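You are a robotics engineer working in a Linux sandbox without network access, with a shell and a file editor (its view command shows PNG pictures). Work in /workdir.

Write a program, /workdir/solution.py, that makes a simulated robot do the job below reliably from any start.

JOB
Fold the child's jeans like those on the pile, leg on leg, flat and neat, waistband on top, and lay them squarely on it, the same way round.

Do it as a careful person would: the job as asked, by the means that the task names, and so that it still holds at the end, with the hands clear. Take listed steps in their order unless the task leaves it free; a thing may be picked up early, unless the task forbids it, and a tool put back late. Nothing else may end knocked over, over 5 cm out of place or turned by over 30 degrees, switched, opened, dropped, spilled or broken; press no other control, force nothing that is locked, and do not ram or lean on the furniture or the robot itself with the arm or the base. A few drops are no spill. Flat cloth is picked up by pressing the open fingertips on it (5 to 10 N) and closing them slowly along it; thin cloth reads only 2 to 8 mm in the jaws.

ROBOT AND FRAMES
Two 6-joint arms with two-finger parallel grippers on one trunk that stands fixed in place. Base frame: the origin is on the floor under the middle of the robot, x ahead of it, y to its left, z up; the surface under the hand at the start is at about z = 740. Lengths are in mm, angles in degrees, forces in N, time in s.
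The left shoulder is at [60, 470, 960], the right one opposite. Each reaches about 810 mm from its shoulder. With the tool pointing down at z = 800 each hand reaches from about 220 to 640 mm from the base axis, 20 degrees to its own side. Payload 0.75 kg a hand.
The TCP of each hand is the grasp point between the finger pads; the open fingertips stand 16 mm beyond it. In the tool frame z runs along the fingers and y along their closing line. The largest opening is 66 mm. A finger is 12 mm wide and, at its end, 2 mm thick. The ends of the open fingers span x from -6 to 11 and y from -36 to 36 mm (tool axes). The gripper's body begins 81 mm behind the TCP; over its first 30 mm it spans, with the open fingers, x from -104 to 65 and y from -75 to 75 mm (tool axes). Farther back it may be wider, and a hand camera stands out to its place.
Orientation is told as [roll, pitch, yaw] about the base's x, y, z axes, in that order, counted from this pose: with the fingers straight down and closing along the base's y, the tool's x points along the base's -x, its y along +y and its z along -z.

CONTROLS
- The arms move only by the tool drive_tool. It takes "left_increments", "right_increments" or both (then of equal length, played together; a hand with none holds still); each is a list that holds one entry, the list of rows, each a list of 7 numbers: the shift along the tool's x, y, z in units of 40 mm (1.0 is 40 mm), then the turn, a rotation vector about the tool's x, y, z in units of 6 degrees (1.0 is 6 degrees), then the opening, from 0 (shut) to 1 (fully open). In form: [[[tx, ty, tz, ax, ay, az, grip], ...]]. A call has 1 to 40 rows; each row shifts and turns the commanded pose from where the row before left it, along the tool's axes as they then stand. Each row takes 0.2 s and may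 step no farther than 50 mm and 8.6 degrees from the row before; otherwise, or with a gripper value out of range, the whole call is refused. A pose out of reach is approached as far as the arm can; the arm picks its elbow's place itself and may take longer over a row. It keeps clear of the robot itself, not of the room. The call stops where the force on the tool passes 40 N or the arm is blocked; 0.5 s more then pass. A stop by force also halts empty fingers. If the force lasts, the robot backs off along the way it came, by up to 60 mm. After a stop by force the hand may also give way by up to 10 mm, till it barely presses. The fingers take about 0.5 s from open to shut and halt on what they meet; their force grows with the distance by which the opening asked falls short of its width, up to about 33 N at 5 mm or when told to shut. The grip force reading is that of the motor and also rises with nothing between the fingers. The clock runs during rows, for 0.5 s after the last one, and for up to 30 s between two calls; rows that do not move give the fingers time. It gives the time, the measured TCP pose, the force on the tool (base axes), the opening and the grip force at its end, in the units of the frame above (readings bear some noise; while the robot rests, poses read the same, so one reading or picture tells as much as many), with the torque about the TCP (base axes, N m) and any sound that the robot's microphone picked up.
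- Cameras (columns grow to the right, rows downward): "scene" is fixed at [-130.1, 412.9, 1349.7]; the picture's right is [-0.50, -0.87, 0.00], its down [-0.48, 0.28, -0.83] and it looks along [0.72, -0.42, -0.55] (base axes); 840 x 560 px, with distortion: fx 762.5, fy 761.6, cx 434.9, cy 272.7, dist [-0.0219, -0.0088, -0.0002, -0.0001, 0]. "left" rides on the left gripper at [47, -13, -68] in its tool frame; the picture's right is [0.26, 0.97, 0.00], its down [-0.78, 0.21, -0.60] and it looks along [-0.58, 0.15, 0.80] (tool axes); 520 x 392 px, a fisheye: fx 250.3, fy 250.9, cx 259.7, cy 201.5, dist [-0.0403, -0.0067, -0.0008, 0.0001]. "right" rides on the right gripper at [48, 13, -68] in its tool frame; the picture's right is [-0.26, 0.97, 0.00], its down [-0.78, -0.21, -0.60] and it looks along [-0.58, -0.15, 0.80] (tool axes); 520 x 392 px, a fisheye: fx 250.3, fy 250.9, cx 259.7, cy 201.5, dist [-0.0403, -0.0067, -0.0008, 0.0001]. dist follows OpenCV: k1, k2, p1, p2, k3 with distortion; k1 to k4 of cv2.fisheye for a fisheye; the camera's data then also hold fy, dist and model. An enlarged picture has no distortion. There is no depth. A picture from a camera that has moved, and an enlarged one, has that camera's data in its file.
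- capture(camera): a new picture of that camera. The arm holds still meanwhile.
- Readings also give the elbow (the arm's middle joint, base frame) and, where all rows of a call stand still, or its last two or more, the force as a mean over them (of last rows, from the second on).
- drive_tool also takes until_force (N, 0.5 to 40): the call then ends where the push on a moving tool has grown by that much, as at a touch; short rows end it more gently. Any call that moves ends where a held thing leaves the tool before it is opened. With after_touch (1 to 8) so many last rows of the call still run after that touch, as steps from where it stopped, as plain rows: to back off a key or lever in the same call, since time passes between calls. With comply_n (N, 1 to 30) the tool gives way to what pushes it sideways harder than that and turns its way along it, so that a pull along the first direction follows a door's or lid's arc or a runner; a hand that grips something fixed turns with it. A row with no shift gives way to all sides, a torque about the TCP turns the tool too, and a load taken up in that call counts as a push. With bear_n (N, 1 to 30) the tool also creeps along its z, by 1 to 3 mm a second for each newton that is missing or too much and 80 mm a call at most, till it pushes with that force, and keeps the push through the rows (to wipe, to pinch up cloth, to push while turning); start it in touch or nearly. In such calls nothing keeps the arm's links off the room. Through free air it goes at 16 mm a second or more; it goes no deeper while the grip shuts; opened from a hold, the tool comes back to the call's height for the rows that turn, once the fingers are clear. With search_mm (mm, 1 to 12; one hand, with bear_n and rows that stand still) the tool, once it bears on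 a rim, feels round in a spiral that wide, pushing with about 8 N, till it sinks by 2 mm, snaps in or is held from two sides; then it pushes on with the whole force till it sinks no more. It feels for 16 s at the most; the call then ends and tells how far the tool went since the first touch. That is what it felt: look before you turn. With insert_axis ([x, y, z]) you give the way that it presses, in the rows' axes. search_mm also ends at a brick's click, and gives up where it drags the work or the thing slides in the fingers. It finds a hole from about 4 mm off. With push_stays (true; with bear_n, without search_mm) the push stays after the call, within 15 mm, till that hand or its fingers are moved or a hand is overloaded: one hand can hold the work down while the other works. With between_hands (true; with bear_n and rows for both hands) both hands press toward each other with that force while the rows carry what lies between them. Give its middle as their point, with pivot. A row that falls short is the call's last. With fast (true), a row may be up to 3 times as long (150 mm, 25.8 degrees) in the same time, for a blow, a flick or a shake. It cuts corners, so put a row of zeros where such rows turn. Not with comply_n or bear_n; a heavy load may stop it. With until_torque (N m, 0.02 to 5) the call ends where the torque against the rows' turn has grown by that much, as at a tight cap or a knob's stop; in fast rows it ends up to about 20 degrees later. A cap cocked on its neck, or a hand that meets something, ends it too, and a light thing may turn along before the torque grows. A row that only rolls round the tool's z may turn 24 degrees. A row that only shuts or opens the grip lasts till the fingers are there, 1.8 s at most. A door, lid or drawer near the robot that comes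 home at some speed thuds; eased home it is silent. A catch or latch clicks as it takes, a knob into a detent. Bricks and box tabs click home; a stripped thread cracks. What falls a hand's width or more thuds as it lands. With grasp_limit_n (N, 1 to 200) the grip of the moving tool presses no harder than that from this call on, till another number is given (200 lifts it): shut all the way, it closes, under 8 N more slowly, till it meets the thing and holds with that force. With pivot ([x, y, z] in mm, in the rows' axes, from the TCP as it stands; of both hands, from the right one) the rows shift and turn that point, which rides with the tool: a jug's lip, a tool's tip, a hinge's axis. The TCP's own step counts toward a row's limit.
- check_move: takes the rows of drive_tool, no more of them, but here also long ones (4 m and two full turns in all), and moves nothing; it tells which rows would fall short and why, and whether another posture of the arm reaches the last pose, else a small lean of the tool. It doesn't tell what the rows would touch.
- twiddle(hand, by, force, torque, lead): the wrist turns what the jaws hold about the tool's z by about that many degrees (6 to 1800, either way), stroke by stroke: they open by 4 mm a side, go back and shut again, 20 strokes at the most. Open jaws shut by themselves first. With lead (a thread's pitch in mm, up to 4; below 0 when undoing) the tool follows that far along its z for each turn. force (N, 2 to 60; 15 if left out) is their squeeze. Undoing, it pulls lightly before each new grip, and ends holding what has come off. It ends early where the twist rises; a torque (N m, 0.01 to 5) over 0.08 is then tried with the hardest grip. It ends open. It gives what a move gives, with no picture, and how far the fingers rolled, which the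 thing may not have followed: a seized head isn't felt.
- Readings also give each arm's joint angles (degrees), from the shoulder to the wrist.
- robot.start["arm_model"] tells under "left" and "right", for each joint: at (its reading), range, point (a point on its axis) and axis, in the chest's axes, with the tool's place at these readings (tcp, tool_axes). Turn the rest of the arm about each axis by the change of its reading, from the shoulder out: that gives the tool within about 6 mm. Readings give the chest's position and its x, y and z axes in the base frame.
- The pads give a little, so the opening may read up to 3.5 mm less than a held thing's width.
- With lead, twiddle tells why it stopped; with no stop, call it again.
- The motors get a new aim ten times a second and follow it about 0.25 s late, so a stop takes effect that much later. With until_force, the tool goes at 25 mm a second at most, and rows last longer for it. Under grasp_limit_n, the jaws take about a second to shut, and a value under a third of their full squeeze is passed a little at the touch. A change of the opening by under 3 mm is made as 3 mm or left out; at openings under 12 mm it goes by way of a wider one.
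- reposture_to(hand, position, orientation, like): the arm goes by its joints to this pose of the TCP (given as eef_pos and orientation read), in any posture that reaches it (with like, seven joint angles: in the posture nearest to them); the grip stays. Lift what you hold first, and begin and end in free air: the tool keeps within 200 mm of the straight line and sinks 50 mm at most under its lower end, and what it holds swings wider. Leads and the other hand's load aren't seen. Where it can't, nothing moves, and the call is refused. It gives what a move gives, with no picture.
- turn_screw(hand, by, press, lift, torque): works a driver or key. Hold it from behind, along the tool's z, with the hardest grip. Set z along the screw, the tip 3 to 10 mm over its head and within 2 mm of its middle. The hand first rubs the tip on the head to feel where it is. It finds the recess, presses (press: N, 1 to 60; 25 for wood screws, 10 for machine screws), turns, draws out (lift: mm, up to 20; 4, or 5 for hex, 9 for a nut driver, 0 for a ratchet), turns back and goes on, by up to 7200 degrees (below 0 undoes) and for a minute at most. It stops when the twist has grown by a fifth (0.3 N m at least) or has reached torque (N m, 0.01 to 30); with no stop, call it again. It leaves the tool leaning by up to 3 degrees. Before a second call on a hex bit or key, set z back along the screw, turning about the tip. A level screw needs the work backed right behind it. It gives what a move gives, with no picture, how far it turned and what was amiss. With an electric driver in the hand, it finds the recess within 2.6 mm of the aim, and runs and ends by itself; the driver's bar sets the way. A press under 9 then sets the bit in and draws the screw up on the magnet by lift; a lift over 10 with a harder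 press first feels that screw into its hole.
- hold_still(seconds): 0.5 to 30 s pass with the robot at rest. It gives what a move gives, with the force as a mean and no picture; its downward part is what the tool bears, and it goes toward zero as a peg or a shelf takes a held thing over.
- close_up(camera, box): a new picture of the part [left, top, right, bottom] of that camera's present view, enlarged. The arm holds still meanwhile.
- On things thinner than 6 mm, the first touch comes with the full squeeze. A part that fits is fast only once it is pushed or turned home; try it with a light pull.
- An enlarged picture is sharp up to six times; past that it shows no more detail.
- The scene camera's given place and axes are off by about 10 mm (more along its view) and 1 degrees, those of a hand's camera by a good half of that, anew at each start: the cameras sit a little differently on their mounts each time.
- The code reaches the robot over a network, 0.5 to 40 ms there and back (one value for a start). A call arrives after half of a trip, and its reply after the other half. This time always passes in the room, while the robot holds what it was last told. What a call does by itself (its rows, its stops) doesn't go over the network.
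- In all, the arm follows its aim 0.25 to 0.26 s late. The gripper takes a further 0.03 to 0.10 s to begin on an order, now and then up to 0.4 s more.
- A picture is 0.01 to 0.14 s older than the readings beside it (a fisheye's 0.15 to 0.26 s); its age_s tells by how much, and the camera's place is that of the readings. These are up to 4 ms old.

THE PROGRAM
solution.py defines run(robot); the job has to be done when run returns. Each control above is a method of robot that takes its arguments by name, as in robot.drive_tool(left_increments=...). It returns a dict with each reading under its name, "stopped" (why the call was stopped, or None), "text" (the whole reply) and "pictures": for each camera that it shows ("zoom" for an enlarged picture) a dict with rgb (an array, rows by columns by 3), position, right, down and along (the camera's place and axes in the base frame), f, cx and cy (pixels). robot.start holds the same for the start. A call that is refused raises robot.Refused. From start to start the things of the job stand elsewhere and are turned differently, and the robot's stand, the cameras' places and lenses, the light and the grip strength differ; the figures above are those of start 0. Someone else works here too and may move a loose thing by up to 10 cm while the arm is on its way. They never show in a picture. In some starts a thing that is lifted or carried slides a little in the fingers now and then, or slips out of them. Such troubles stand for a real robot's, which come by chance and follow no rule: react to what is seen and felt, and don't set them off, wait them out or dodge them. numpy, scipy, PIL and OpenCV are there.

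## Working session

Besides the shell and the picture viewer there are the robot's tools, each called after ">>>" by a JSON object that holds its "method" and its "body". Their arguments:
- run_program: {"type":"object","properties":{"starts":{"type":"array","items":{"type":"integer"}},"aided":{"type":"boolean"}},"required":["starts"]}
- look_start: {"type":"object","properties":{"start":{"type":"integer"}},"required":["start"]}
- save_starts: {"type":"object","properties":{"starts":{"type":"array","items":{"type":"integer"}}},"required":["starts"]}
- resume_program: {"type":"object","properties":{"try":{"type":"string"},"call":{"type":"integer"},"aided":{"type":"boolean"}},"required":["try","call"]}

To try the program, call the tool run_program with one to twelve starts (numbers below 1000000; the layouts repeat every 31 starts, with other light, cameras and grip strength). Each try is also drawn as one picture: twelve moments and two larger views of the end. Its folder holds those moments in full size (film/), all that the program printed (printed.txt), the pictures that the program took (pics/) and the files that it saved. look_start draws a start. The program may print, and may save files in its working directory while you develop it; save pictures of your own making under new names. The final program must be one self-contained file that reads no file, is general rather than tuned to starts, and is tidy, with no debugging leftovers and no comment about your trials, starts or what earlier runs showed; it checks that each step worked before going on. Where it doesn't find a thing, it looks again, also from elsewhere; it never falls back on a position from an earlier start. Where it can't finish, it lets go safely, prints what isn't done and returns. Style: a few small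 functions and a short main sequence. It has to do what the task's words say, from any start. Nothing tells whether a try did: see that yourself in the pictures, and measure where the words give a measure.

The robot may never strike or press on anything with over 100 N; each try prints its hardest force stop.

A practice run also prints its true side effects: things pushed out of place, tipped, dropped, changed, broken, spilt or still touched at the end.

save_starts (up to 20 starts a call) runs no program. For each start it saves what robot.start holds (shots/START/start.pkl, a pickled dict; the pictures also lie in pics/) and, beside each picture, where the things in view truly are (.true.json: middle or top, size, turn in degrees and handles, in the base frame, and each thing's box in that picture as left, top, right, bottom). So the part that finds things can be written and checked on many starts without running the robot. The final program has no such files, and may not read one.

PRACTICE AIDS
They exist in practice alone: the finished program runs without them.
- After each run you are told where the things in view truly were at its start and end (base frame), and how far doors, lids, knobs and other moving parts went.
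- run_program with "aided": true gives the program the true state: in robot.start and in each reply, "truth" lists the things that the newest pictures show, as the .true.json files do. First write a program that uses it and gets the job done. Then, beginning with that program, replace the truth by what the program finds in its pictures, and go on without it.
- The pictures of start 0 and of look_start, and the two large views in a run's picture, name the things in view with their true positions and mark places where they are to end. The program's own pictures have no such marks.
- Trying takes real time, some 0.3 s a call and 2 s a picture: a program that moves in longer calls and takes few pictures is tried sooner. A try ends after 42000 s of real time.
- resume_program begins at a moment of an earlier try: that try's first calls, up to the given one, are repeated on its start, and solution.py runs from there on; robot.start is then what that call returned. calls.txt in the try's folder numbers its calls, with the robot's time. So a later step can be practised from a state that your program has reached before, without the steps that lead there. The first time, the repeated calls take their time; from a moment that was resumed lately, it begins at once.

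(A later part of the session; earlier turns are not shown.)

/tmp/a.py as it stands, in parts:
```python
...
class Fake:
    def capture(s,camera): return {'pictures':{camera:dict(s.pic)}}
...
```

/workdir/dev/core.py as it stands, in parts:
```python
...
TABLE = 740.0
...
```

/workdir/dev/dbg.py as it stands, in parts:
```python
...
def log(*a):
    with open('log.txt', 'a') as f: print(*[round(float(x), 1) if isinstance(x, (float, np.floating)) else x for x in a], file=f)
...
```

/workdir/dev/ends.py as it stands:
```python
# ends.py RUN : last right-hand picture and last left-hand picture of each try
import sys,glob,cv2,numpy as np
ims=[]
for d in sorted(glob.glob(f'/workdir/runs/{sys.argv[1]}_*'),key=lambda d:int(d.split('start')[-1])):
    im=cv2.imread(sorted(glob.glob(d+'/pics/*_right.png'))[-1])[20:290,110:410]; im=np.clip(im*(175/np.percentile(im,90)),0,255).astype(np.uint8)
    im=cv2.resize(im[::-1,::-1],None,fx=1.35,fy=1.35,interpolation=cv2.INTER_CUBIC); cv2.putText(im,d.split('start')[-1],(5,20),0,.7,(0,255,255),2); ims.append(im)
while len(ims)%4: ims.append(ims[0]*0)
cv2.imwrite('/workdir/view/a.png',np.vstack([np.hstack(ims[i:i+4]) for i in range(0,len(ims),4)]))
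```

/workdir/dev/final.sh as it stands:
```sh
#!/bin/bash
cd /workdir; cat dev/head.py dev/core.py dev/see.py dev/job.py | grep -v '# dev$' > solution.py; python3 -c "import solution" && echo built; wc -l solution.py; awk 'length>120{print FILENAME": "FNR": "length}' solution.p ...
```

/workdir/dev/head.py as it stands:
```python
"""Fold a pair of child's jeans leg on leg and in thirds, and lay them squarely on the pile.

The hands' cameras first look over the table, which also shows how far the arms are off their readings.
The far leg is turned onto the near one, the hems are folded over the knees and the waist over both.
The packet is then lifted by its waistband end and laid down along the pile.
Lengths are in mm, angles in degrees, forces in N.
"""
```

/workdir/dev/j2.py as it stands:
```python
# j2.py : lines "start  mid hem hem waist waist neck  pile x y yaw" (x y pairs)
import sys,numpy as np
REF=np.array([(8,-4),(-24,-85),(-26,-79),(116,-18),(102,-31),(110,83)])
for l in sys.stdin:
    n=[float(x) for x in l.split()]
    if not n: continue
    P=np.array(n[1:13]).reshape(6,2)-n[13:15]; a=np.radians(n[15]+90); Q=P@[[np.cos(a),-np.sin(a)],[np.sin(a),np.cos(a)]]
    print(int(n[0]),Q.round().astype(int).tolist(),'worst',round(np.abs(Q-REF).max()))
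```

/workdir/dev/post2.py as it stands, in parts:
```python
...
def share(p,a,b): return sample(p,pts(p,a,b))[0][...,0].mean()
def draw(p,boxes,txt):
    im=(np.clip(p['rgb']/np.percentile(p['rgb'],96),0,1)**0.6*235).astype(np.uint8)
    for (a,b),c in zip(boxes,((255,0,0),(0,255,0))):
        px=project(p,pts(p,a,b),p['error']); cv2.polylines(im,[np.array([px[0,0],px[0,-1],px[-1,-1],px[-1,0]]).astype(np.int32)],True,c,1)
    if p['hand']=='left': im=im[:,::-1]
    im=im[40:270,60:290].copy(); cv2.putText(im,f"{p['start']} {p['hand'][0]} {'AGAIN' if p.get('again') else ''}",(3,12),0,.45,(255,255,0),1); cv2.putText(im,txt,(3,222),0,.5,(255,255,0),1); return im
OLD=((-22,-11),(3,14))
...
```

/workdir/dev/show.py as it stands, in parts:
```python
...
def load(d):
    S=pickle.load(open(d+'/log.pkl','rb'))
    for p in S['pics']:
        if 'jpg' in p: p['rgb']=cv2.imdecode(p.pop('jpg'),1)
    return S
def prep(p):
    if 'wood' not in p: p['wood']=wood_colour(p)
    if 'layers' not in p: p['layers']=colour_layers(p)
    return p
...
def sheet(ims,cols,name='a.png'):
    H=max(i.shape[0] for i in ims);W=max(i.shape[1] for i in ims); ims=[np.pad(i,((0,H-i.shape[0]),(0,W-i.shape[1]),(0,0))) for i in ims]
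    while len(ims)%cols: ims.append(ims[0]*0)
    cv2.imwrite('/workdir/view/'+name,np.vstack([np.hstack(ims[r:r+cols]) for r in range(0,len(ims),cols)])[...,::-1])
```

```bash
cd /workdir/dev && for d in ../runs/046_*; do echo "$d $(grep -E 'LEFT\?|TROUBLE|hardest' $d/log.txt | sed 's/  > //' | tr '\n' ';' | cut -c1-300)"; done; sed -n '/== hem/,$p' ../runs/046_start2072/log.txt | grep -v truth | cut -c1-150 | head -80
python3 - <<'E'
import re,glob,numpy as np
R=[]
for d in sorted(glob.glob('/workdir/runs/046_*')):
    L=[l for l in open(d+'/log.txt').read().split('== hem')[1].split('\n') if l.startswith('#') or 'scooped' in l]
    o=[]
    for i,l in enumerate(L):
        if 'scooped' in l:
            f=lambda l:eval(re.search(r'F=(\[.*?\])',l)[1])
            o.append((f(L[i-3])[2],f(L[i-2])[2]))
    print(d[-9:],o)
E
cat > post4.py <<'E'
from post2 import *
NEW=((-15,-7),(-7,-2)); D=[]
for d in sorted(glob.glob('/workdir/runs/046_*')):
    S=pickle.load(open(d+'/log.pkl','rb')); last=None
    for p in S['pics']:
        if p['tag'] in ('waist','hem') and p['tip'][0][2]<TABLE+38 and abs(np.degrees(np.arccos(-p['tip'][1][2,2]))-59)<4 and p['t']-(last or 0)>1:
            last=p['t']; p['rgb']=cv2.imdecode(p.pop('jpg'),1); prep(p); p['start']=d.split('start')[-1]; p['n']=share(p,*NEW); p['s']=share(p,*OLD); D.append(p)
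print(len(D),[round(float(p['n']),2) for p in sorted(D,key=lambda p:p['n'])])
sheet([draw(p,(OLD,NEW),f"{p['s']:.2f} {p['n']:.2f}") for p in sorted(D,key=lambda p:p['n']+0.2*p['s'])[-40:]],8)
E
python3 post4.py
```

```text
../runs/046_start116 LEFT? True;LEFT? True;LEFT? False;LEFT? False;LEFT? False;LEFT? False;LEFT? False;LEFT? False;
../runs/046_start119 LEFT? False;LEFT? True;LEFT? False;LEFT? False;LEFT? False;LEFT? False;
../runs/046_start150 LEFT? False;LEFT? True;LEFT? False;LEFT? False;LEFT? False;LEFT? False;
../runs/046_start181 LEFT? False;LEFT? False;LEFT? False;LEFT? False;LEFT? False;LEFT? False;
../runs/046_start2069 LEFT? True;LEFT? False;LEFT? False;LEFT? False;LEFT? False;LEFT? False;LEFT? False;
../runs/046_start2072 LEFT? False;LEFT? True;LEFT? False;LEFT? False;LEFT? False;LEFT? False;
../runs/046_start229 LEFT? False;LEFT? True;LEFT? False;LEFT? False;LEFT? False;LEFT? False;
../runs/046_start275 LEFT? False;LEFT? True;LEFT? False;LEFT? False;LEFT? False;LEFT? False;
../runs/046_start54 LEFT? False;LEFT? False;LEFT? False;LEFT? False;LEFT? False;LEFT? False;
../runs/046_start57 LEFT? False;LEFT? False;LEFT? False;LEFT? False;LEFT? False;LEFT? False;
../runs/046_start85 LEFT? False;LEFT? True;LEFT? False;LEFT? False;LEFT? False;LEFT? False;
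../runs/046_start88 LEFT? False;LEFT? False;LEFT? False;LEFT? False;LEFT? False;LEFT? False;
== hem
#57 t=65.7 r goal=[261, -36, 1010] off=[1, 1, -9] ang=2 F=[4, 8, 2] w=65.6
#59 t=67.7 r goal=[306, -60, 1010] off=[0, 2, -10] ang=1 F=[3, 6, 2] w=65.6
  > SEEN end of strip origin [310.1 597.8] dir -90.3 L 680.6 W 181.8
  > moved by 2.6 8.7 turn -1.5
#61 t=72.0 r goal=[261, -79, 790] off=[-1, 2, 4] ang=0 F=[-1, -2, 3] w=65.6
  > edge miss 2.5 bare% 2.7
#63 t=72.8 r goal=[262, -78, 780] off=[-2, 1, 4] ang=0 F=[-3, -1, 3] w=65.6
#64 t=73.5 r goal=[263, -77, 769] off=[-2, 2, 5] ang=0 F=[-2, -2, 3] w=65.6
#65 t=74.2 r goal=[263, -77, 766] off=[-1, 3, 5] ang=0 F=[-2, -2, 3] w=65.6
#66 t=74.9 r goal=[263, -77, 764] off=[-1, 2, 6] ang=0 F=[-4, -5, 8] w=65.1
#67 t=76.7 r goal=[263, -44, 768] off=[0, 1, 7] ang=1 F=[-2, -4, 3] w=65.7
#68 t=77.8 r goal=[263, -44, 768] off=[0, 1, 5] ang=0 F=[0, -2, 3] w=3.5
  > right scooped 604.2 -46.8 swerve 0.0 w 3.5
  > LEFT? True
#71 t=79.0 r goal=[263, -44, 768] off=[1, 2, 5] ang=1 F=[-1, -1, 2] w=66.0
#72 t=80.9 r goal=[263, -84, 830] off=[-1, 2, -3] ang=0 F=[3, 3, -4] w=66.0
#73 t=83.5 r goal=[261, -79, 790] off=[-1, 1, 5] ang=0 F=[-1, -2, 4] w=66.0
  > edge miss -0.5 bare% 3.5
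#75 t=84.5 r goal=[262, -74, 779] off=[0, -1, 5] ang=0 F=[-2, -4, 4] w=66.0
#76 t=85.2 r goal=[260, -72, 768] off=[1, 0, 5] ang=0 F=[-2, -2, 4] w=66.0
#77 t=85.9 r goal=[260, -72, 766] off=[1, 0, 5] ang=0 F=[-2, -4, 4] w=66.0
#78 t=86.6 r goal=[260, -72, 764] off=[1, 1, 7] ang=0 F=[-1, -2, 4] w=65.9
#79 t=87.3 r goal=[260, -72, 761] off=[1, 1, 9] ang=0 F=[-2, -7, 9] w=65.5
#80 t=89.1 r goal=[261, -40, 766] off=[2, 1, 6] ang=1 F=[-2, -3, 3] w=66.0
#81 t=90.2 r goal=[261, -40, 766] off=[2, 1, 5] ang=0 F=[-2, -3, 3] w=4.0
  > right scooped 603.0 -47.3 swerve 0.0 w 4.0
  > LEFT? False
#84 t=91.8 r goal=[261, -40, 766] off=[2, 1, 5] ang=0 F=[-1, -1, 0] w=66.0
#85 t=93.8 r goal=[260, -80, 828] off=[-1, 2, -4] ang=0 F=[3, 2, -5] w=66.0
#86 t=96.3 r goal=[261, -79, 790] off=[0, 2, 5] ang=1 F=[-1, 0, 2] w=66.0
  > edge miss -2.5 bare% 3.1
#88 t=97.3 r goal=[261, -73, 779] off=[1, -1, 5] ang=0 F=[-2, -2, 4] w=66.0
#89 t=98.0 r goal=[260, -70, 768] off=[1, -1, 6] ang=0 F=[-3, -2, 4] w=66.0
#90 t=98.7 r goal=[260, -70, 766] off=[1, 0, 6] ang=0 F=[-2, -3, 3] w=66.0
#91 t=99.4 r goal=[260, -70, 763] off=[1, 0, 7] ang=0 F=[-2, -4, 5] w=65.8
#92 t=100.2 r goal=[260, -70, 762] off=[1, 1, 9] ang=0 F=[-2, -5, 6] w=65.6
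#93 t=100.9 r goal=[260, -70, 761] off=[2, 1, 10] ang=1 F=[-4, -10, 12] w=65.0
#94 t=102.6 r goal=[260, -38, 766] off=[0, 0, 6] ang=1 F=[-2, -3, 4] w=66.0
#95 t=103.7 r goal=[260, -38, 766] off=[1, 0, 5] ang=1 F=[-1, -2, 2] w=5.3
  > right scooped 603.9 -48.1 swerve 0.0 w 5.3
  > LEFT? False
#98 t=105.4 r goal=[260, -38, 766] off=[1, 0, 6] ang=1 F=[-1, -2, 0] w=65.9
#99 t=107.3 r goal=[260, -78, 828] off=[0, 1, -3] ang=1 F=[2, 4, -5] w=65.9
#100 t=109.8 r goal=[261, -79, 790] off=[2, 2, 10] ang=0 F=[-2, -1, 3] w=65.9
  > edge miss -4.5 bare% 3.3
#102 t=110.8 r goal=[259, -71, 774] off=[1, -2, 7] ang=0 F=[-2, -3, 4] w=65.9
#103 t=111.5 r goal=[260, -67, 766] off=[1, -1, 7] ang=0 F=[-2, -3, 3] w=65.9
#104 t=112.2 r goal=[260, -67, 764] off=[1, -1, 7] ang=0 F=[-3, -3, 5] w=65.9
#105 t=113.0 r goal=[260, -67, 762] off=[1, 0, 9] ang=0 F=[-4, -7, 8] w=65.5
#106 t=114.7 r goal=[260, -34, 766] off=[0, 0, 6] ang=1 F=[-1, -4, 3] w=65.9
#107 t=115.8 r goal=[260, -34, 766] off=[1, 0, 5] ang=0 F=[-2, -3, 2] w=5.4
  > right scooped 602.8 -48.9 swerve 0.0 w 5.4
  > LEFT? False
#110 t=117.0 r goal=[260, -34, 766] off=[1, 0, 5] ang=0 F=[-2, -3, 2] w=66.0
#111 t=119.0 r goal=[260, -74, 828] off=[0, 1, -3] ang=1 F=[2, 3, -4] w=66.0
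#112 t=121.5 r goal=[261, -79, 790] off=[2, 3, 7] ang=1 F=[0, 0, 3] w=66.0
  > edge miss -2.5 bare% 2.2
#114 t=122.5 r goal=[259, -73, 777] off=[1, 0, 6] ang=0 F=[-2, -2, 3] w=66.0
#115 t=123.2 r goal=[260, -71, 767] off=[1, 0, 6] ang=0 F=[-2, -2, 3] w=66.0
#116 t=123.9 r goal=[260, -71, 765] off=[1, 0, 6] ang=0 F=[-3, -4, 5] w=65.9
#117 t=124.6 r goal=[260, -71, 763] off=[1, 0, 8] ang=1 F=[-2, -4, 8] w=65.7
#118 t=126.4 r goal=[260, -37, 767] off=[1, -1, 7] ang=1 F=[-2, -3, 2] w=66.0
#119 t=127.5 r goal=[260, -37, 767] off=[1, 0, 6] ang=0 F=[-1, -2, 3] w=5.3
  > right scooped 603.6 -48.4 swerve 0.0 w 5.3
  > LEFT? False
#122 t=128.7 r goal=[260, -37, 767] off=[1, 0, 7] ang=1 F=[-1, 0, 2] w=65.7
#123 t=130.6 r goal=[260, -77, 829] off=[-1, 1, -4] ang=1 F=[3, 3, -5] w=65.7
Traceback (most recent call last):
  File "solution.py", line 1091, in run
    main(Proxy(robot))
    ~~~~^^^^^^^^^^^^^^
  File "solution.py", line 1023, in run
    over = fold_and_stack(arms, aside)
  File "solution.py", line 1007, in fold_and_stack
    jeans = fold_in_thirds(arms, jeans, pile, wall)
  File "solution.py", line 923, in fold_in_thirds
    strip = fold_hems(arms, strip, waist, pile, wall)
  File "solution.py", line 892, in fold_hems
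    strip, (u, v) = take_hems(arms, strip, pile, wall)
_start116 [(6, 2), (10, 2), (8, 4), (6, 3), (10, 3)]
_start119 [(7, 4), (9, 3), (7, 3), (10, 3), (9, 3)]
_start150 [(8, 3), (13, 3), (8, 2), (9, 2), (7, 4)]
_start181 [(6, 4), (8, 3), (10, 3), (10, 3), (9, 3)]
start2069 [(8, 2), (9, 2), (7, 2), (7, 3), (9, 3)]
start2072 [(8, 3), (9, 3), (12, 4), (8, 3), (8, 2)]
_start229 [(9, 2), (6, 1), (6, 2), (10, 2), (11, 8)]
_start275 [(8, 3), (12, 3), (8, 2), (11, 1), (10, 1)]
6_start54 [(6, 2), (8, 3), (12, 2), (8, 2), (7, 3)]
6_start57 [(10, 2), (9, 3), (6, 3), (7, 2), (8, 3)]
6_start85 [(6, 2), (6, 2), (9, 1), (7, 2), (7, 3)]
6_start88 [(7, 3), (7, 4), (9, 2), (6, 2), (7, 2)]
75 [0.0, 0.0, 0.0, 0.0, 0.0, 0.0, 0.0, 0.0, 0.0, 0.0, 0.0, 0.0, 0.0, 0.0, 0.0, 0.0, 0.0, 0.0, 0.0, 0.0, 0.0, 0.0, 0.0, 0.0, 0.0, 0.0, 0.0, 0.0, 0.0, 0.0, 0.0, 0.0, 0.0, 0.0, 0.0, 0.0, 0.0, 0.0, 0.0, 0.0, 0.0, 0.0, 0.0, 0.0, 0.0, 0.0, 0.0, 0.0, 0.0, 0.0, 0.0, 0.0, 0.0, 0.0, 0.0, 0.0, 0.0, 0.0, 0.01, 0.01, 0.01, 0.02, 0.03, 0.04, 0.05, 0.1, 0.7, 0.82, 0.86, 0.9, 0.9, 0.99, 1.0, 1.0, 1.0]
```

View /workdir/view/a.png

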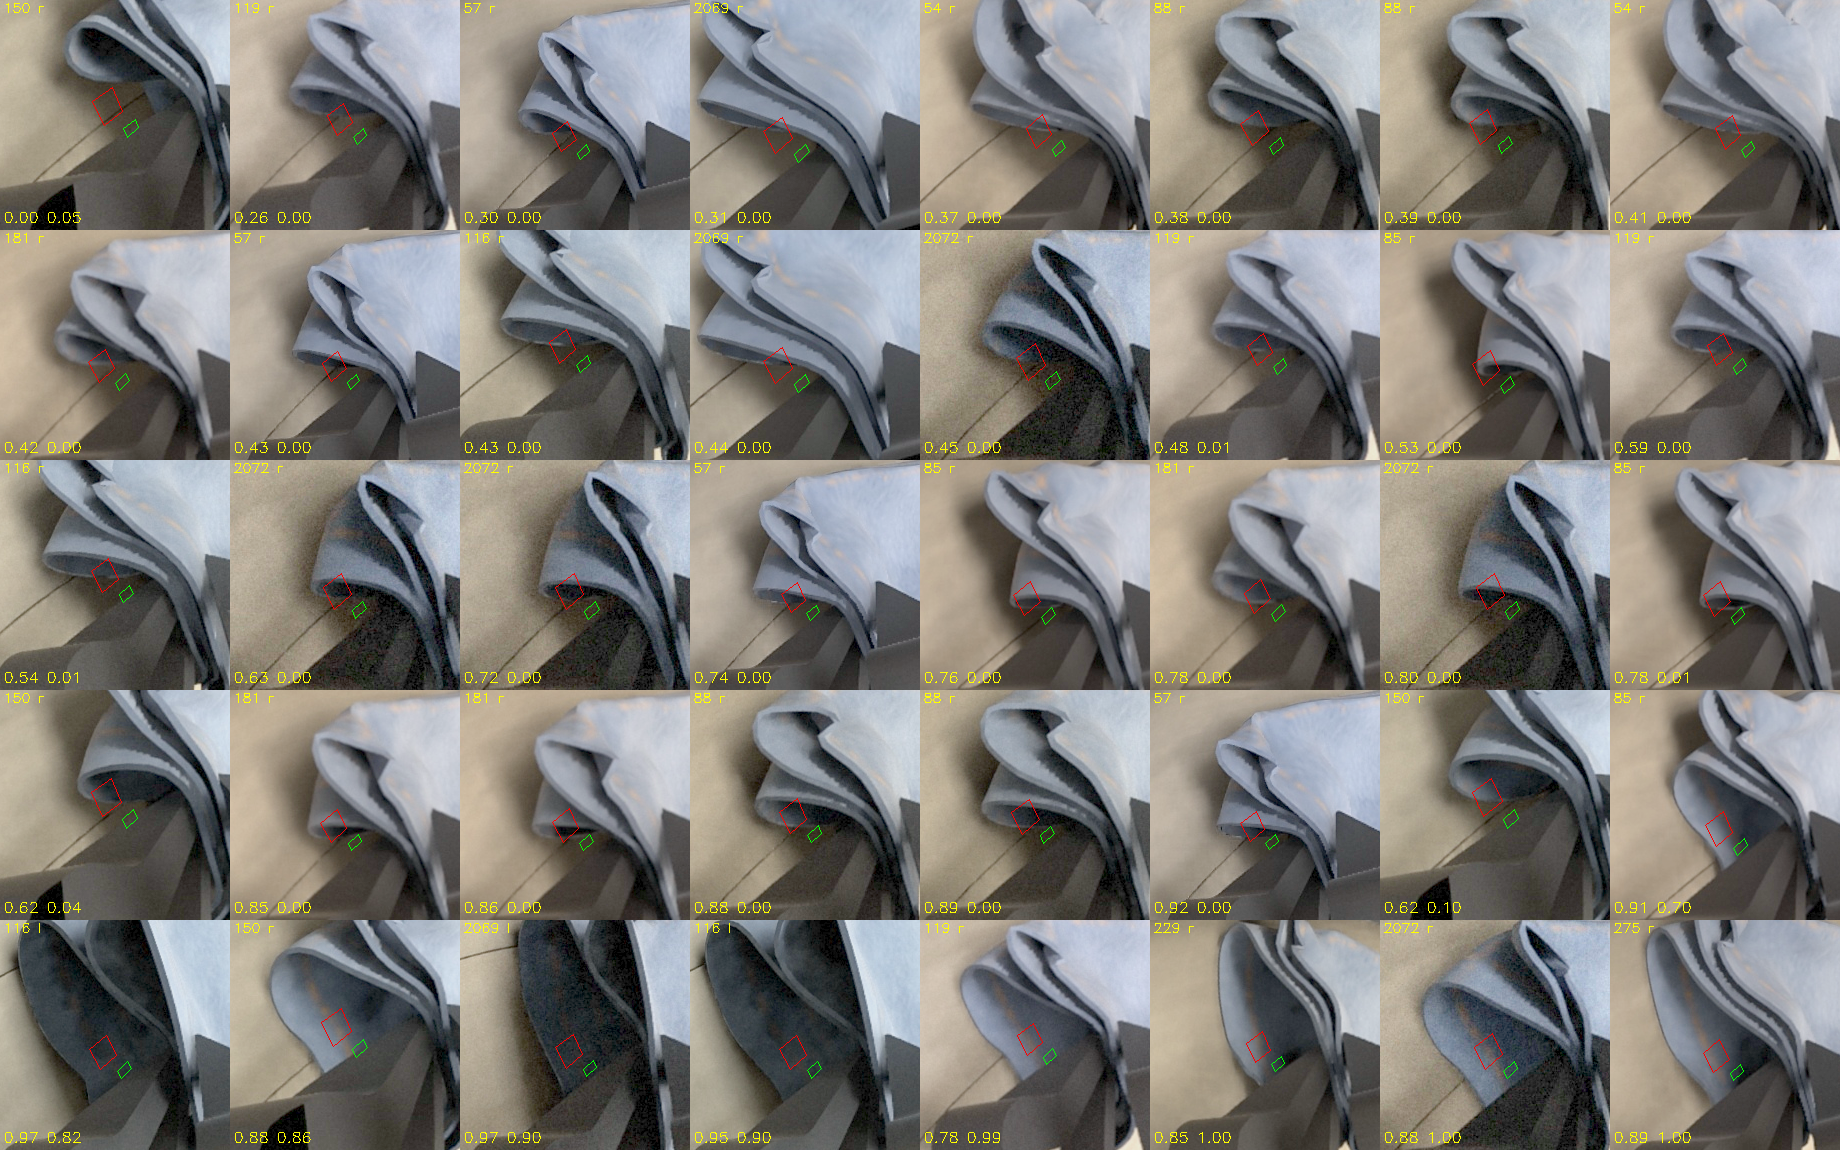

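```bash
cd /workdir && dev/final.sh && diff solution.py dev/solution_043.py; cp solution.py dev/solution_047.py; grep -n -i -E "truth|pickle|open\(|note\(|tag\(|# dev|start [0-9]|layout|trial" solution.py
```

```text
built
998 solution.py
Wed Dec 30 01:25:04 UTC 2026
727c727
<     points = tip * [1, 1, 0] + grid(range(-15, -7), range(-7, -2), TABLE + 1) @ [ahead, aside, UP]
---
>     points = tip * [1, 1, 0] + grid(range(-22, -11), range(3, 14), TABLE + 1) @ [ahead, aside, UP]
```

>>> {"method": "run_program", "body": {"starts": [2096,2097,2098,2099,2100,2101,2102,2103,2104,2105,2106,2107]}}

```text
start 2096: the program ran to its end; ended at 156 s after 119 calls; force stops 0; side effects: none; picture: runs/047_start2096/film.png
truly, at the start (base frame, mm): small jeans middle [439.0, 87.0, 744.0], its own corners (two of the hem, then the upper outer ends) [[245.0, -228.0, 749.0], [620.0, -236.0, 749.0], [573.0, 409.0, 748.0], [322.0, 414.0, 751.0]], the middle of its top edge [446.0, 412.0, 742.0], 100% lying open; folded jeans middle [444.0, -378.0, 779.0], turned -82.0 degrees; folded jeans middle [436.0, -383.0, 753.0], turned -85.0 degrees
truly, at the end (base frame, mm): small jeans middle [454.0, -378.0, 806.0], its own corners (two of the hem, then the upper outer ends) [[437.0, -462.0, 823.0], [433.0, -457.0, 803.0], [561.0, -378.0, 823.0], [547.0, -394.0, 836.0]], the middle of its top edge [541.0, -277.0, 817.0], 24% lying open; folded jeans middle [444.0, -378.0, 779.0], turned -82.0 degrees; folded jeans middle [436.0, -383.0, 753.0], turned -85.0 degrees; soap bar middle [762.0, -510.0, 754.0], turned -88.0 degrees
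Done

start 2097: the program ran to its end; ended at 150 s after 119 calls; force stops 0; side effects: none; picture: runs/047_start2097/film.png
truly, at the start (base frame, mm): small jeans middle [489.0, 148.0, 744.0], its own corners (two of the hem, then the upper outer ends) [[332.0, -187.0, 749.0], [706.0, -153.0, 749.0], [586.0, 483.0, 748.0], [336.0, 459.0, 751.0]], the middle of its top edge [459.0, 472.0, 742.0], 100% lying open; folded jeans middle [458.0, -352.0, 779.0], turned -78.0 degrees; folded jeans middle [450.0, -360.0, 753.0], turned -80.0 degrees
truly, at the end (base frame, mm): small jeans middle [465.0, -349.0, 806.0], its own corners (two of the hem, then the upper outer ends) [[441.0, -431.0, 822.0], [436.0, -425.0, 804.0], [576.0, -334.0, 828.0], [566.0, -360.0, 838.0]], the middle of its top edge [552.0, -245.0, 821.0], 24% lying open; folded jeans middle [458.0, -352.0, 779.0], turned -78.0 degrees; folded jeans middle [450.0, -360.0, 753.0], turned -80.0 degrees; soap bar middle [812.0, -460.0, 754.0], turned -88.0 degrees
Done

start 2098: the program ran to its end; ended at 153 s after 117 calls; force stops 0; side effects: none; picture: runs/047_start2098/film.png
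truly, at the start (base frame, mm): small jeans middle [406.0, 180.0, 744.0], its own corners (two of the hem, then the upper outer ends) [[226.0, -144.0, 749.0], [601.0, -135.0, 749.0], [526.0, 507.0, 748.0], [275.0, 501.0, 751.0]], the middle of its top edge [399.0, 505.0, 742.0], 100% lying open; folded jeans middle [365.0, -355.0, 779.0], turned -83.0 degrees
truly, at the end (base frame, mm): small jeans middle [371.0, -358.0, 806.0], its own corners (two of the hem, then the upper outer ends) [[347.0, -432.0, 820.0], [345.0, -436.0, 806.0], [481.0, -356.0, 824.0], [464.0, -375.0, 831.0]], the middle of its top edge [457.0, -263.0, 820.0], 24% lying open; folded jeans middle [365.0, -355.0, 779.0], turned -83.0 degrees; folded jeans middle [356.0, -360.0, 753.0], turned -86.0 degrees; soap bar middle [712.0, -460.0, 754.0], turned -88.0 degrees
Done

start 2099: the program ran to its end; ended at 155 s after 115 calls; force stops 0; side effects: none; picture: runs/047_start2099/film.png
truly, at the start (base frame, mm): small jeans middle [417.0, 104.0, 744.0], its own corners (two of the hem, then the upper outer ends) [[255.0, -229.0, 749.0], [629.0, -200.0, 749.0], [519.0, 438.0, 748.0], [268.0, 417.0, 751.0]], the middle of its top edge [392.0, 428.0, 742.0], 100% lying open; pitcher middle [753.0, 510.0, 825.0], turned -99.0 degrees
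truly, at the end (base frame, mm): small jeans middle [510.0, -392.0, 806.0], its own corners (two of the hem, then the upper outer ends) [[456.0, -452.0, 823.0], [456.0, -445.0, 806.0], [611.0, -434.0, 827.0], [593.0, -444.0, 840.0]], the middle of its top edge [633.0, -335.0, 818.0], 24% lying open; folded jeans middle [505.0, -383.0, 779.0], turned -106.0 degrees; folded jeans middle [500.0, -391.0, 753.0], turned -109.0 degrees; soap bar middle [762.0, -510.0, 754.0], turned -88.0 degrees
Done

start 2100: the program ran to its end; ended at 151 s after 116 calls; force stops 0; side effects: none; picture: runs/047_start2100/film.png
truly, at the start (base frame, mm): small jeans middle [377.0, 112.0, 744.0], its own corners (two of the hem, then the upper outer ends) [[205.0, -216.0, 749.0], [580.0, -198.0, 749.0], [489.0, 442.0, 748.0], [238.0, 430.0, 751.0]], the middle of its top edge [362.0, 437.0, 742.0], 100% lying open; pitcher middle [703.0, 510.0, 825.0], turned -99.0 degrees; folded jeans middle [347.0, -407.0, 779.0], turned -79.0 degrees
truly, at the end (base frame, mm): small jeans middle [354.0, -406.0, 806.0], its own corners (two of the hem, then the upper outer ends) [[327.0, -468.0, 814.0], [321.0, -471.0, 804.0], [464.0, -423.0, 824.0], [450.0, -427.0, 842.0]], the middle of its top edge [446.0, -311.0, 826.0], 22% lying open; folded jeans middle [347.0, -407.0, 779.0], turned -80.0 degrees; folded jeans middle [339.0, -414.0, 753.0], turned -82.0 degrees; soap bar middle [712.0, -510.0, 754.0], turned -88.0 degrees
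Done

start 2101: the program ran to its end; ended at 185 s after 141 calls; force stops 2, the hardest at 40 N; side effects: none; picture: runs/047_start2101/film.png
truly, at the start (base frame, mm): small jeans middle [449.0, 132.0, 744.0], its own corners (two of the hem, then the upper outer ends) [[218.0, -158.0, 749.0], [590.0, -210.0, 749.0], [620.0, 436.0, 748.0], [371.0, 470.0, 751.0]], the middle of its top edge [494.0, 454.0, 742.0], 100% lying open; folded jeans middle [513.0, -346.0, 779.0], turned -88.0 degrees; folded jeans middle [507.0, -348.0, 753.0], turned -91.0 degrees
truly, at the end (base frame, mm): small jeans middle [519.0, -352.0, 806.0], its own corners (two of the hem, then the upper outer ends) [[478.0, -420.0, 820.0], [470.0, -419.0, 805.0], [627.0, -365.0, 819.0], [619.0, -377.0, 841.0]], the middle of its top edge [620.0, -266.0, 820.0], 23% lying open; folded jeans middle [513.0, -346.0, 779.0], turned -88.0 degrees; folded jeans middle [507.0, -348.0, 753.0], turned -91.0 degrees; soap bar middle [812.0, -510.0, 754.0], turned -88.0 degrees
Done

start 2102: the program ran to its end; ended at 153 s after 115 calls; force stops 0; side effects: none; picture: runs/047_start2102/film.png
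truly, at the start (base frame, mm): small jeans middle [374.0, 75.0, 744.0], its own corners (two of the hem, then the upper outer ends) [[212.0, -258.0, 749.0], [586.0, -229.0, 749.0], [476.0, 408.0, 748.0], [226.0, 388.0, 751.0]], the middle of its top edge [349.0, 399.0, 742.0], 100% lying open; pitcher middle [753.0, 510.0, 825.0], turned -99.0 degrees
truly, at the end (base frame, mm): small jeans middle [490.0, -389.0, 806.0], its own corners (two of the hem, then the upper outer ends) [[444.0, -455.0, 819.0], [440.0, -451.0, 805.0], [596.0, -407.0, 825.0], [580.0, -421.0, 838.0]], the middle of its top edge [592.0, -306.0, 817.0], 23% lying open; folded jeans middle [477.0, -385.0, 779.0], turned -95.0 degrees; folded jeans middle [473.0, -391.0, 753.0], turned -98.0 degrees; soap bar middle [762.0, -510.0, 754.0], turned -88.0 degrees
Done

start 2103: the program ran to its end; ended at 154 s after 115 calls; force stops 0; side effects: none; picture: runs/047_start2103/film.png
truly, at the start (base frame, mm): small jeans middle [371.0, 66.0, 745.0], its own corners (two of the hem, then the upper outer ends) [[186.0, -254.0, 749.0], [556.0, -254.0, 750.0], [498.0, 390.0, 748.0], [247.0, 389.0, 751.0]], the middle of its top edge [370.0, 391.0, 742.0], 100% lying open; folded jeans middle [378.0, -348.0, 780.0], turned -74.0 degrees; folded jeans middle [371.0, -357.0, 753.0], turned -77.0 degrees
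truly, at the end (base frame, mm): small jeans middle [384.0, -343.0, 806.0], its own corners (two of the hem, then the upper outer ends) [[369.0, -426.0, 824.0], [367.0, -422.0, 805.0], [489.0, -320.0, 824.0], [480.0, -345.0, 836.0]], the middle of its top edge [456.0, -232.0, 820.0], 24% lying open; folded jeans middle [374.0, -344.0, 779.0], turned -72.0 degrees; folded jeans middle [371.0, -357.0, 753.0], turned -77.0 degrees
Done

start 2104: the program ran to its end; ended at 158 s after 117 calls; force stops 0; side effects: none; picture: runs/047_start2104/film.png
truly, at the start (base frame, mm): small jeans middle [404.0, 141.0, 744.0], its own corners (two of the hem, then the upper outer ends) [[184.0, -157.0, 749.0], [558.0, -196.0, 749.0], [564.0, 451.0, 748.0], [314.0, 476.0, 751.0]], the middle of its top edge [437.0, 464.0, 742.0], 100% lying open; folded jeans middle [372.0, -398.0, 779.0], turned -80.0 degrees
truly, at the end (base frame, mm): small jeans middle [383.0, -400.0, 806.0], its own corners (two of the hem, then the upper outer ends) [[369.0, -486.0, 819.0], [360.0, -482.0, 805.0], [495.0, -386.0, 827.0], [481.0, -402.0, 837.0]], the middle of its top edge [464.0, -291.0, 818.0], 25% lying open; folded jeans middle [372.0, -398.0, 779.0], turned -80.0 degrees; folded jeans middle [364.0, -405.0, 753.0], turned -83.0 degrees
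Done

start 2105: the program ran to its end; ended at 155 s after 117 calls; force stops 0; side effects: none; picture: runs/047_start2105/film.png
truly, at the start (base frame, mm): small jeans middle [376.0, 95.0, 744.0], its own corners (two of the hem, then the upper outer ends) [[193.0, -227.0, 749.0], [568.0, -222.0, 749.0], [499.0, 421.0, 748.0], [248.0, 417.0, 751.0]], the middle of its top edge [372.0, 420.0, 742.0], 100% lying open; pitcher middle [753.0, 510.0, 825.0], turned -99.0 degrees; folded jeans middle [440.0, -350.0, 779.0], turned -83.0 degrees; folded jeans middle [432.0, -355.0, 753.0], turned -85.0 degrees
truly, at the end (base frame, mm): small jeans middle [457.0, -354.0, 806.0], its own corners (two of the hem, then the upper outer ends) [[435.0, -429.0, 822.0], [430.0, -428.0, 805.0], [564.0, -353.0, 824.0], [551.0, -368.0, 837.0]], the middle of its top edge [545.0, -252.0, 816.0], 24% lying open; folded jeans middle [440.0, -350.0, 779.0], turned -83.0 degrees; folded jeans middle [432.0, -355.0, 753.0], turned -85.0 degrees; soap bar middle [762.0, -510.0, 754.0], turned -88.0 degrees
Done

start 2106: the program ran to its end; ended at 163 s after 126 calls; force stops 0; side effects: none; picture: runs/047_start2106/film.png
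truly, at the start (base frame, mm): small jeans middle [459.0, 99.0, 744.0], its own corners (two of the hem, then the upper outer ends) [[297.0, -234.0, 749.0], [671.0, -205.0, 749.0], [561.0, 432.0, 748.0], [311.0, 412.0, 751.0]], the middle of its top edge [434.0, 423.0, 742.0], 100% lying open
truly, at the end (base frame, mm): small jeans middle [387.0, -415.0, 806.0], its own corners (two of the hem, then the upper outer ends) [[335.0, -480.0, 816.0], [321.0, -481.0, 806.0], [492.0, -443.0, 823.0], [481.0, -440.0, 836.0]], the middle of its top edge [492.0, -325.0, 808.0], 23% lying open; folded jeans middle [377.0, -412.0, 779.0], turned -91.0 degrees; folded jeans middle [374.0, -416.0, 753.0], turned -94.0 degrees
Done

start 2107: the program ran to its end; ended at 165 s after 128 calls; force stops 0; side effects: none; picture: runs/047_start2107/film.png
truly, at the start (base frame, mm): small jeans middle [418.0, 81.0, 744.0], its own corners (two of the hem, then the upper outer ends) [[217.0, -230.0, 749.0], [592.0, -246.0, 749.0], [559.0, 400.0, 748.0], [308.0, 410.0, 751.0]], the middle of its top edge [431.0, 406.0, 742.0], 100% lying open
truly, at the end (base frame, mm): small jeans middle [467.0, -374.0, 806.0], its own corners (two of the hem, then the upper outer ends) [[462.0, -458.0, 820.0], [459.0, -459.0, 806.0], [566.0, -334.0, 822.0], [561.0, -359.0, 833.0]], the middle of its top edge [514.0, -252.0, 818.0], 24% lying open; folded jeans middle [455.0, -378.0, 779.0], turned -62.0 degrees; folded jeans middle [451.0, -387.0, 753.0], turned -65.0 degrees; soap bar middle [762.0, -510.0, 754.0], turned -88.0 degrees
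Done
```

```bash
cd /workdir/dev
python3 j2.py <<'E'
2096 454 -378 437 -462 433 -457 561 -378 547 -394 541 -277 444 -378 -82
2097 465 -349 441 -431 436 -425 576 -334 566 -360 552 -245 458 -352 -78
2098 371 -358 347 -432 345 -436 481 -356 464 -375 457 -263 365 -355 -83
2099 510 -392 456 -452 456 -445 611 -434 593 -444 633 -335 505 -383 -106
2100 354 -406 327 -468 321 -471 464 -423 450 -427 446 -311 347 -407 -80
2101 519 -352 478 -420 470 -419 627 -365 619 -377 620 -266 513 -346 -88
2102 490 -389 444 -455 440 -451 596 -407 580 -421 592 -306 477 -385 -95
2103 384 -343 369 -426 367 -422 489 -320 480 -345 456 -232 374 -344 -72
2104 383 -400 369 -486 360 -482 495 -386 481 -402 464 -291 372 -398 -80
2105 457 -354 435 -429 430 -428 564 -353 551 -368 545 -252 440 -350 -83
2106 387 -415 335 -480 321 -481 492 -443 481 -440 492 -325 377 -412 -91
2107 467 -374 462 -458 459 -459 566 -334 561 -359 514 -252 455 -378 -62
E
python3 ends.py 047; cp ../view/a.png ../view/b.png; awk '{printf "%s %s %s; ", $1,$2,substr($4,1,3)}' ../runs/047_start2101/calls.txt; ls ../runs/047_start2101/pics | grep png | tr '\n' ' '
```

```text
2096 [[10, -1], [-19, -82], [-22, -77], [116, -16], [100, -30], [110, 87]] worst 5
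2097 [[7, 1], [-33, -74], [-37, -67], [119, -7], [104, -30], [114, 85]] worst 12
2098 [[6, -4], [-27, -74], [-30, -78], [115, -15], [96, -32], [103, 80]] worst 11
2099 [[7, -7], [-28, -80], [-30, -73], [116, -20], [101, -34], [110, 81]] worst 6
2100 [[7, 0], [-30, -57], [-37, -59], [112, -36], [98, -38], [114, 77]] worst 28
2101 [[6, -6], [-38, -73], [-46, -71], [113, -23], [105, -35], [110, 76]] worst 20
2102 [[13, -3], [-27, -73], [-31, -69], [120, -12], [106, -27], [108, 89]] worst 12
2103 [[10, -2], [-30, -76], [-31, -72], [117, -13], [101, -34], [113, 81]] worst 9
2104 [[10, -4], [-18, -86], [-26, -81], [123, -10], [107, -23], [109, 89]] worst 8
2105 [[16, -6], [-15, -78], [-19, -76], [123, -18], [108, -31], [116, 84]] worst 9
2106 [[10, -3], [-41, -69], [-55, -70], [116, -29], [104, -26], [113, 89]] worst 29
2107 [[12, -2], [-31, -74], [-34, -73], [119, -13], [103, -33], [111, 84]] worst 11
1 0.1 cap; 2 0.1 cap; 3 2.7 dri; 4 2.8 cap; 5 2.8 cap; 6 5.0 dri; 7 5.0 cap; 8 5.1 cap; 9 7.5 dri; 10 7.5 cap; 11 7.6 cap; 12 9.6 dri; 13 9.6 cap; 14 9.7 cap; 15 14.6 dri; 16 14.7 cap; 17 14.7 cap; 18 17.3 dri; 19 17.4 cap; 20 17.4 cap; 21 23.1 dri; 22 23.1 cap; 23 25.1 dri; 24 25.1 cap; 25 29.4 dri; 26 29.5 cap; 27 29.5 cap; 28 30.7 dri; 29 31.6 dri; 30 32.4 dri; 31 33.1 dri; 32 33.9 dri; 33 36.6 dri; 34 40.4 dri; 35 41.2 dri; 36 42.5 dri; 37 43.9 dri; 38 46.9 dri; 39 46.9 cap; 40 47.0 cap; 41 49.0 dri; 42 49.1 cap; 43 49.1 cap; 44 52.3 dri; 45 52.4 cap; 46 53.3 dri; 47 54.3 dri; 48 55.0 dri; 49 56.8 dri; 50 57.9 dri; 51 57.9 cap; 52 60.3 dri; 53 62.2 dri; 54 62.3 cap; 55 64.2 dri; 56 64.3 cap; 57 68.7 dri; 58 68.7 cap; 59 69.7 dri; 60 70.4 dri; 61 71.1 dri; 62 71.8 dri; 63 73.3 dri; 64 74.0 dri; 65 75.3 dri; 66 78.3 rep; 67 80.2 dri; 68 80.2 cap; 69 82.2 dri; 70 82.2 cap; 71 86.5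 dri; 72 86.6 cap; 73 87.5 dri; 74 88.3 dri; 75 89.0 dri; 76 90.4 dri; 77 91.1 dri; 78 92.7 dri; 79 95.5 rep; 80 97.5 dri; 81 97.5 cap; 82 99.5 dri; 83 99.5 cap; 84 104.1 dri; 85 104.1 cap; 86 105.1 dri; 87 105.8 dri; 88 107.6 dri; 89 108.7 dri; 90 108.8 cap; 91 111.4 dri; 92 114.0 dri; 93 114.7 dri; 94 116.7 dri; 95 118.0 dri; 96 119.8 dri; 97 121.9 dri; 98 122.0 cap; 99 123.9 dri; 100 124.0 cap; 101 126.2 dri; 102 130.4 dri; 103 131.2 dri; 104 132.3 dri; 105 133.6 dri; 106 135.2 dri; 107 135.2 cap; 108 137.2 dri; 109 137.2 cap; 110 141.1 dri; 111 141.1 cap; 112 143.8 dri; 113 146.5 dri; 114 146.5 cap; 115 148.6 dri; 116 148.6 cap; 117 149.8 dri; 118 149.8 cap; 119 153.8 dri; 120 153.8 cap; 121 154.8 dri; 122 155.7 dri; 123 156.5 dri; 124 157.2 dri; 125 159.6 dri; 126 161.2 dri; 127 161.2 cap; 128 166.7 dri; 129 167.6 dri; 130 167.7 cap; 131 169.3 dri; 132 170.4 dri; 133 173.8 dri; 134 174.5 dri; 135 175.7 dri; 136 178.0 dri; 137 179.0 dri; 138 182.5 dri; 139 182.6 cap; 140 184.5 dri; 141 184.6 cap; 000_left.png 000_right.png 000_scene.png 001_left.png 002_right.png 004_left.png 005_right.png 008_left.png 009_right.png 011_left.png 012_right.png 014_left.png 015_right.png 018_left.png 019_right.png 021_left.png 022_right.png 025_right.png 027_right.png 030_left.png 031_right.png 045_left.png 046_right.png 049_left.png 050_right.png 052_left.png 059_left.png 063_right.png 065_right.png 068_right.png 080_right.png 082_right.png 085_right.png 095_right.png 098_right.png 100_right.png 106_right.png 116_right.png 118_right.png 127_right.png 129_right.png 132_left.png 135_right.png 138_right.png 140_left.png 142_right.png 150_left.png 154_left.png 164_right.png 166_right.png 
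```

View /workdir/view/b.png

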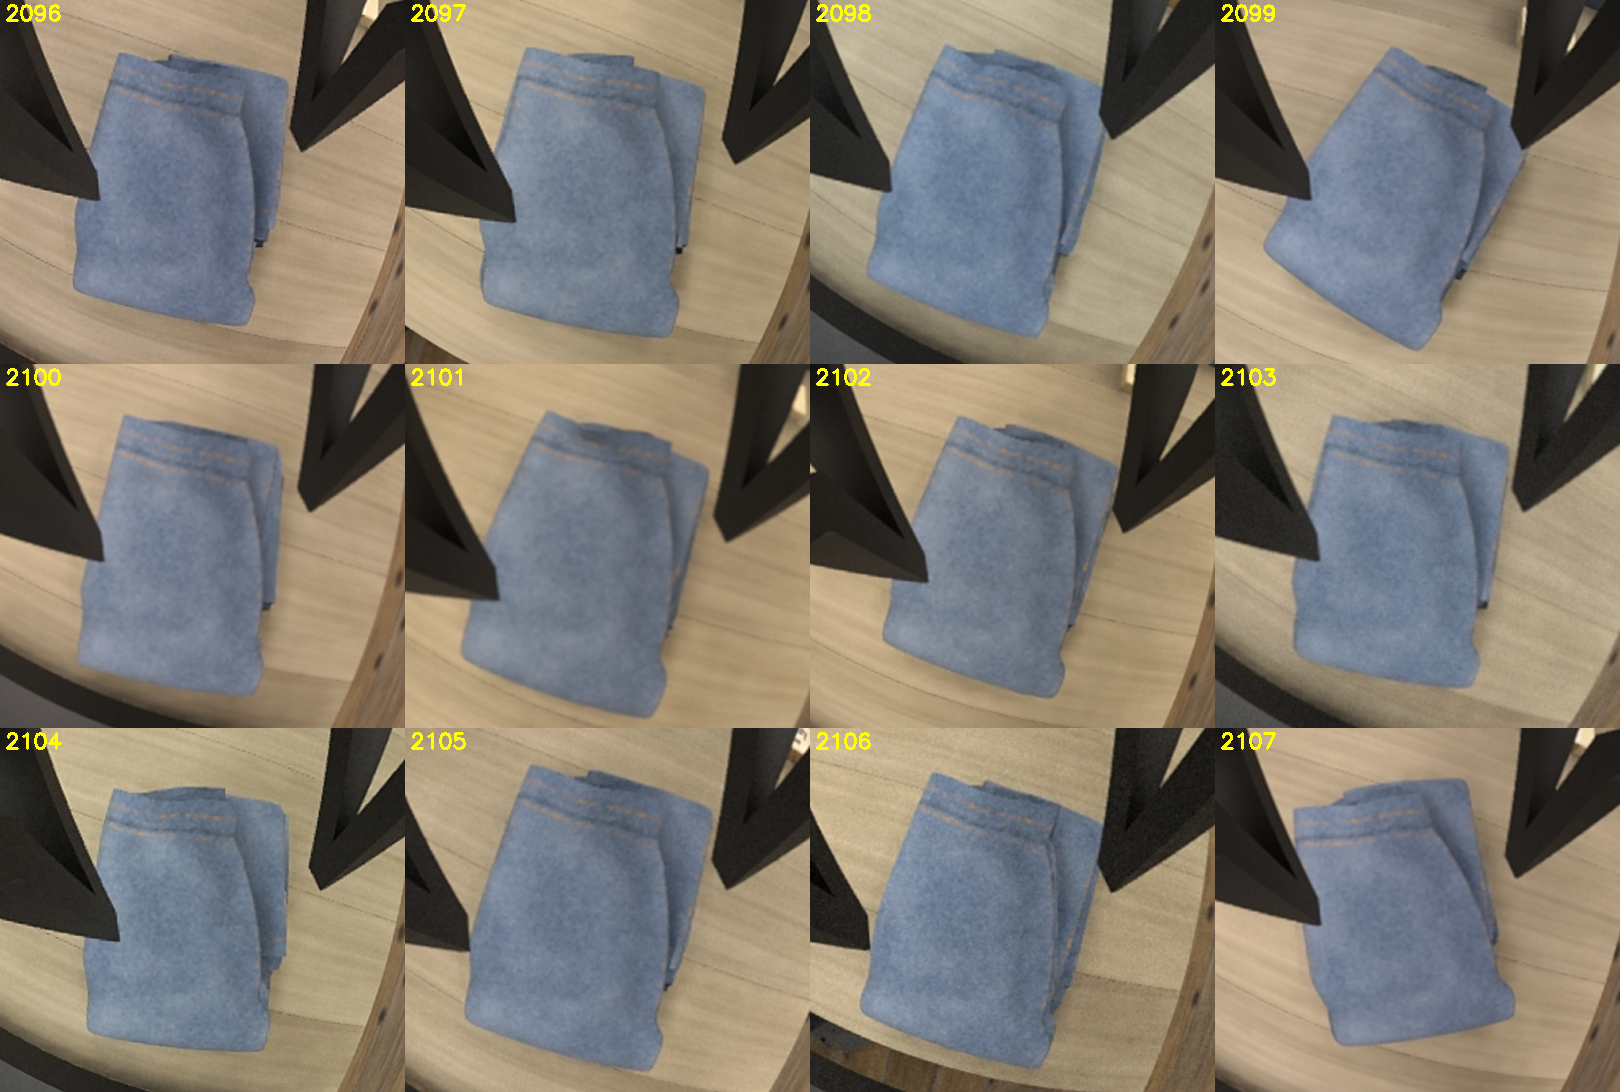

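View /workdir/runs/047_start2101/film.png

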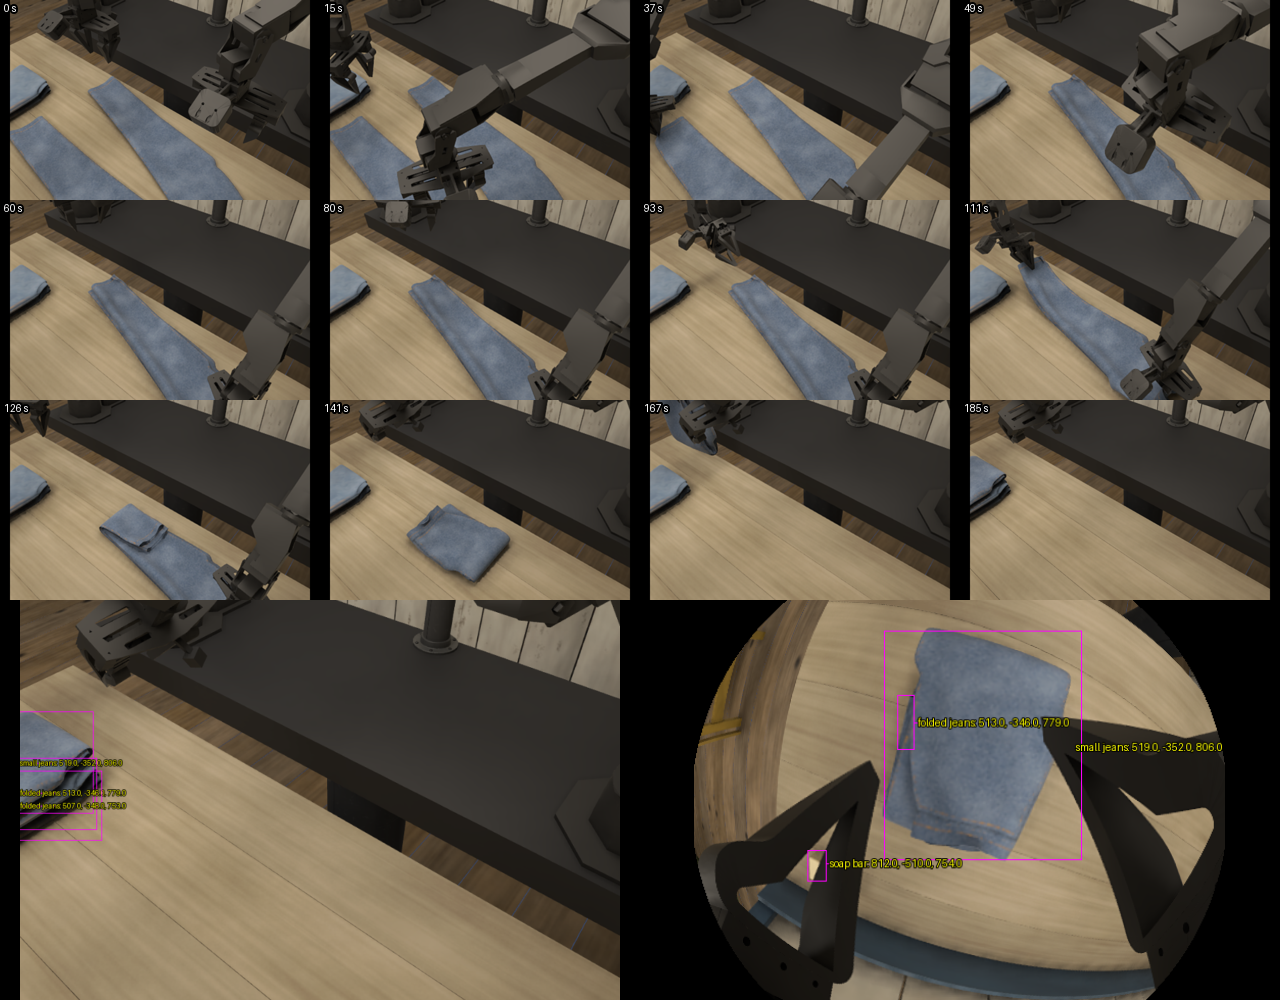

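```bash
cd /workdir && grep -h -E "TEXT|KIND" runs/041_start*/log.txt | head -12 | cut -c1-200; cat > solution.py <<'E'
def run(robot):
    print(robot.start["text"])
    r = robot.capture(camera="right")
    r = robot.capture(camera="scene")
    print(robot.hold_still(seconds=0.5)["text"])
E
```

```text
  TEXT ['stops so far: 1, the hardest at 40 N']
  > KIND C k 0 swerve 0.0 w 3.6 hang 0.0 miss 2.5
  TEXT ['stops so far: 1, the hardest at 40 N']
  > KIND D k 1 swerve 0.0 w 3.4 hang 0.0 miss -0.5
  TEXT ['stops so far: 1, the hardest at 40 N']
  > KIND E k 2 swerve 0.0 w 5.0 hang 41.5 miss -5.5
  TEXT ['stops so far: 1, the hardest at 40 N']
  > KIND F k 3 swerve 0.0 w 5.3 hang 43.4 miss -6.5
  TEXT ['stops so far: 1, the hardest at 40 N']
  > KIND A k 4 swerve 0.0 w 5.3 hang 69.8 miss -4.5
  TEXT ['stops so far: 1, the hardest at 40 N']
  > KIND B k 5 swerve 0.0 w 5.3 hang 46.5 miss -3.5
```

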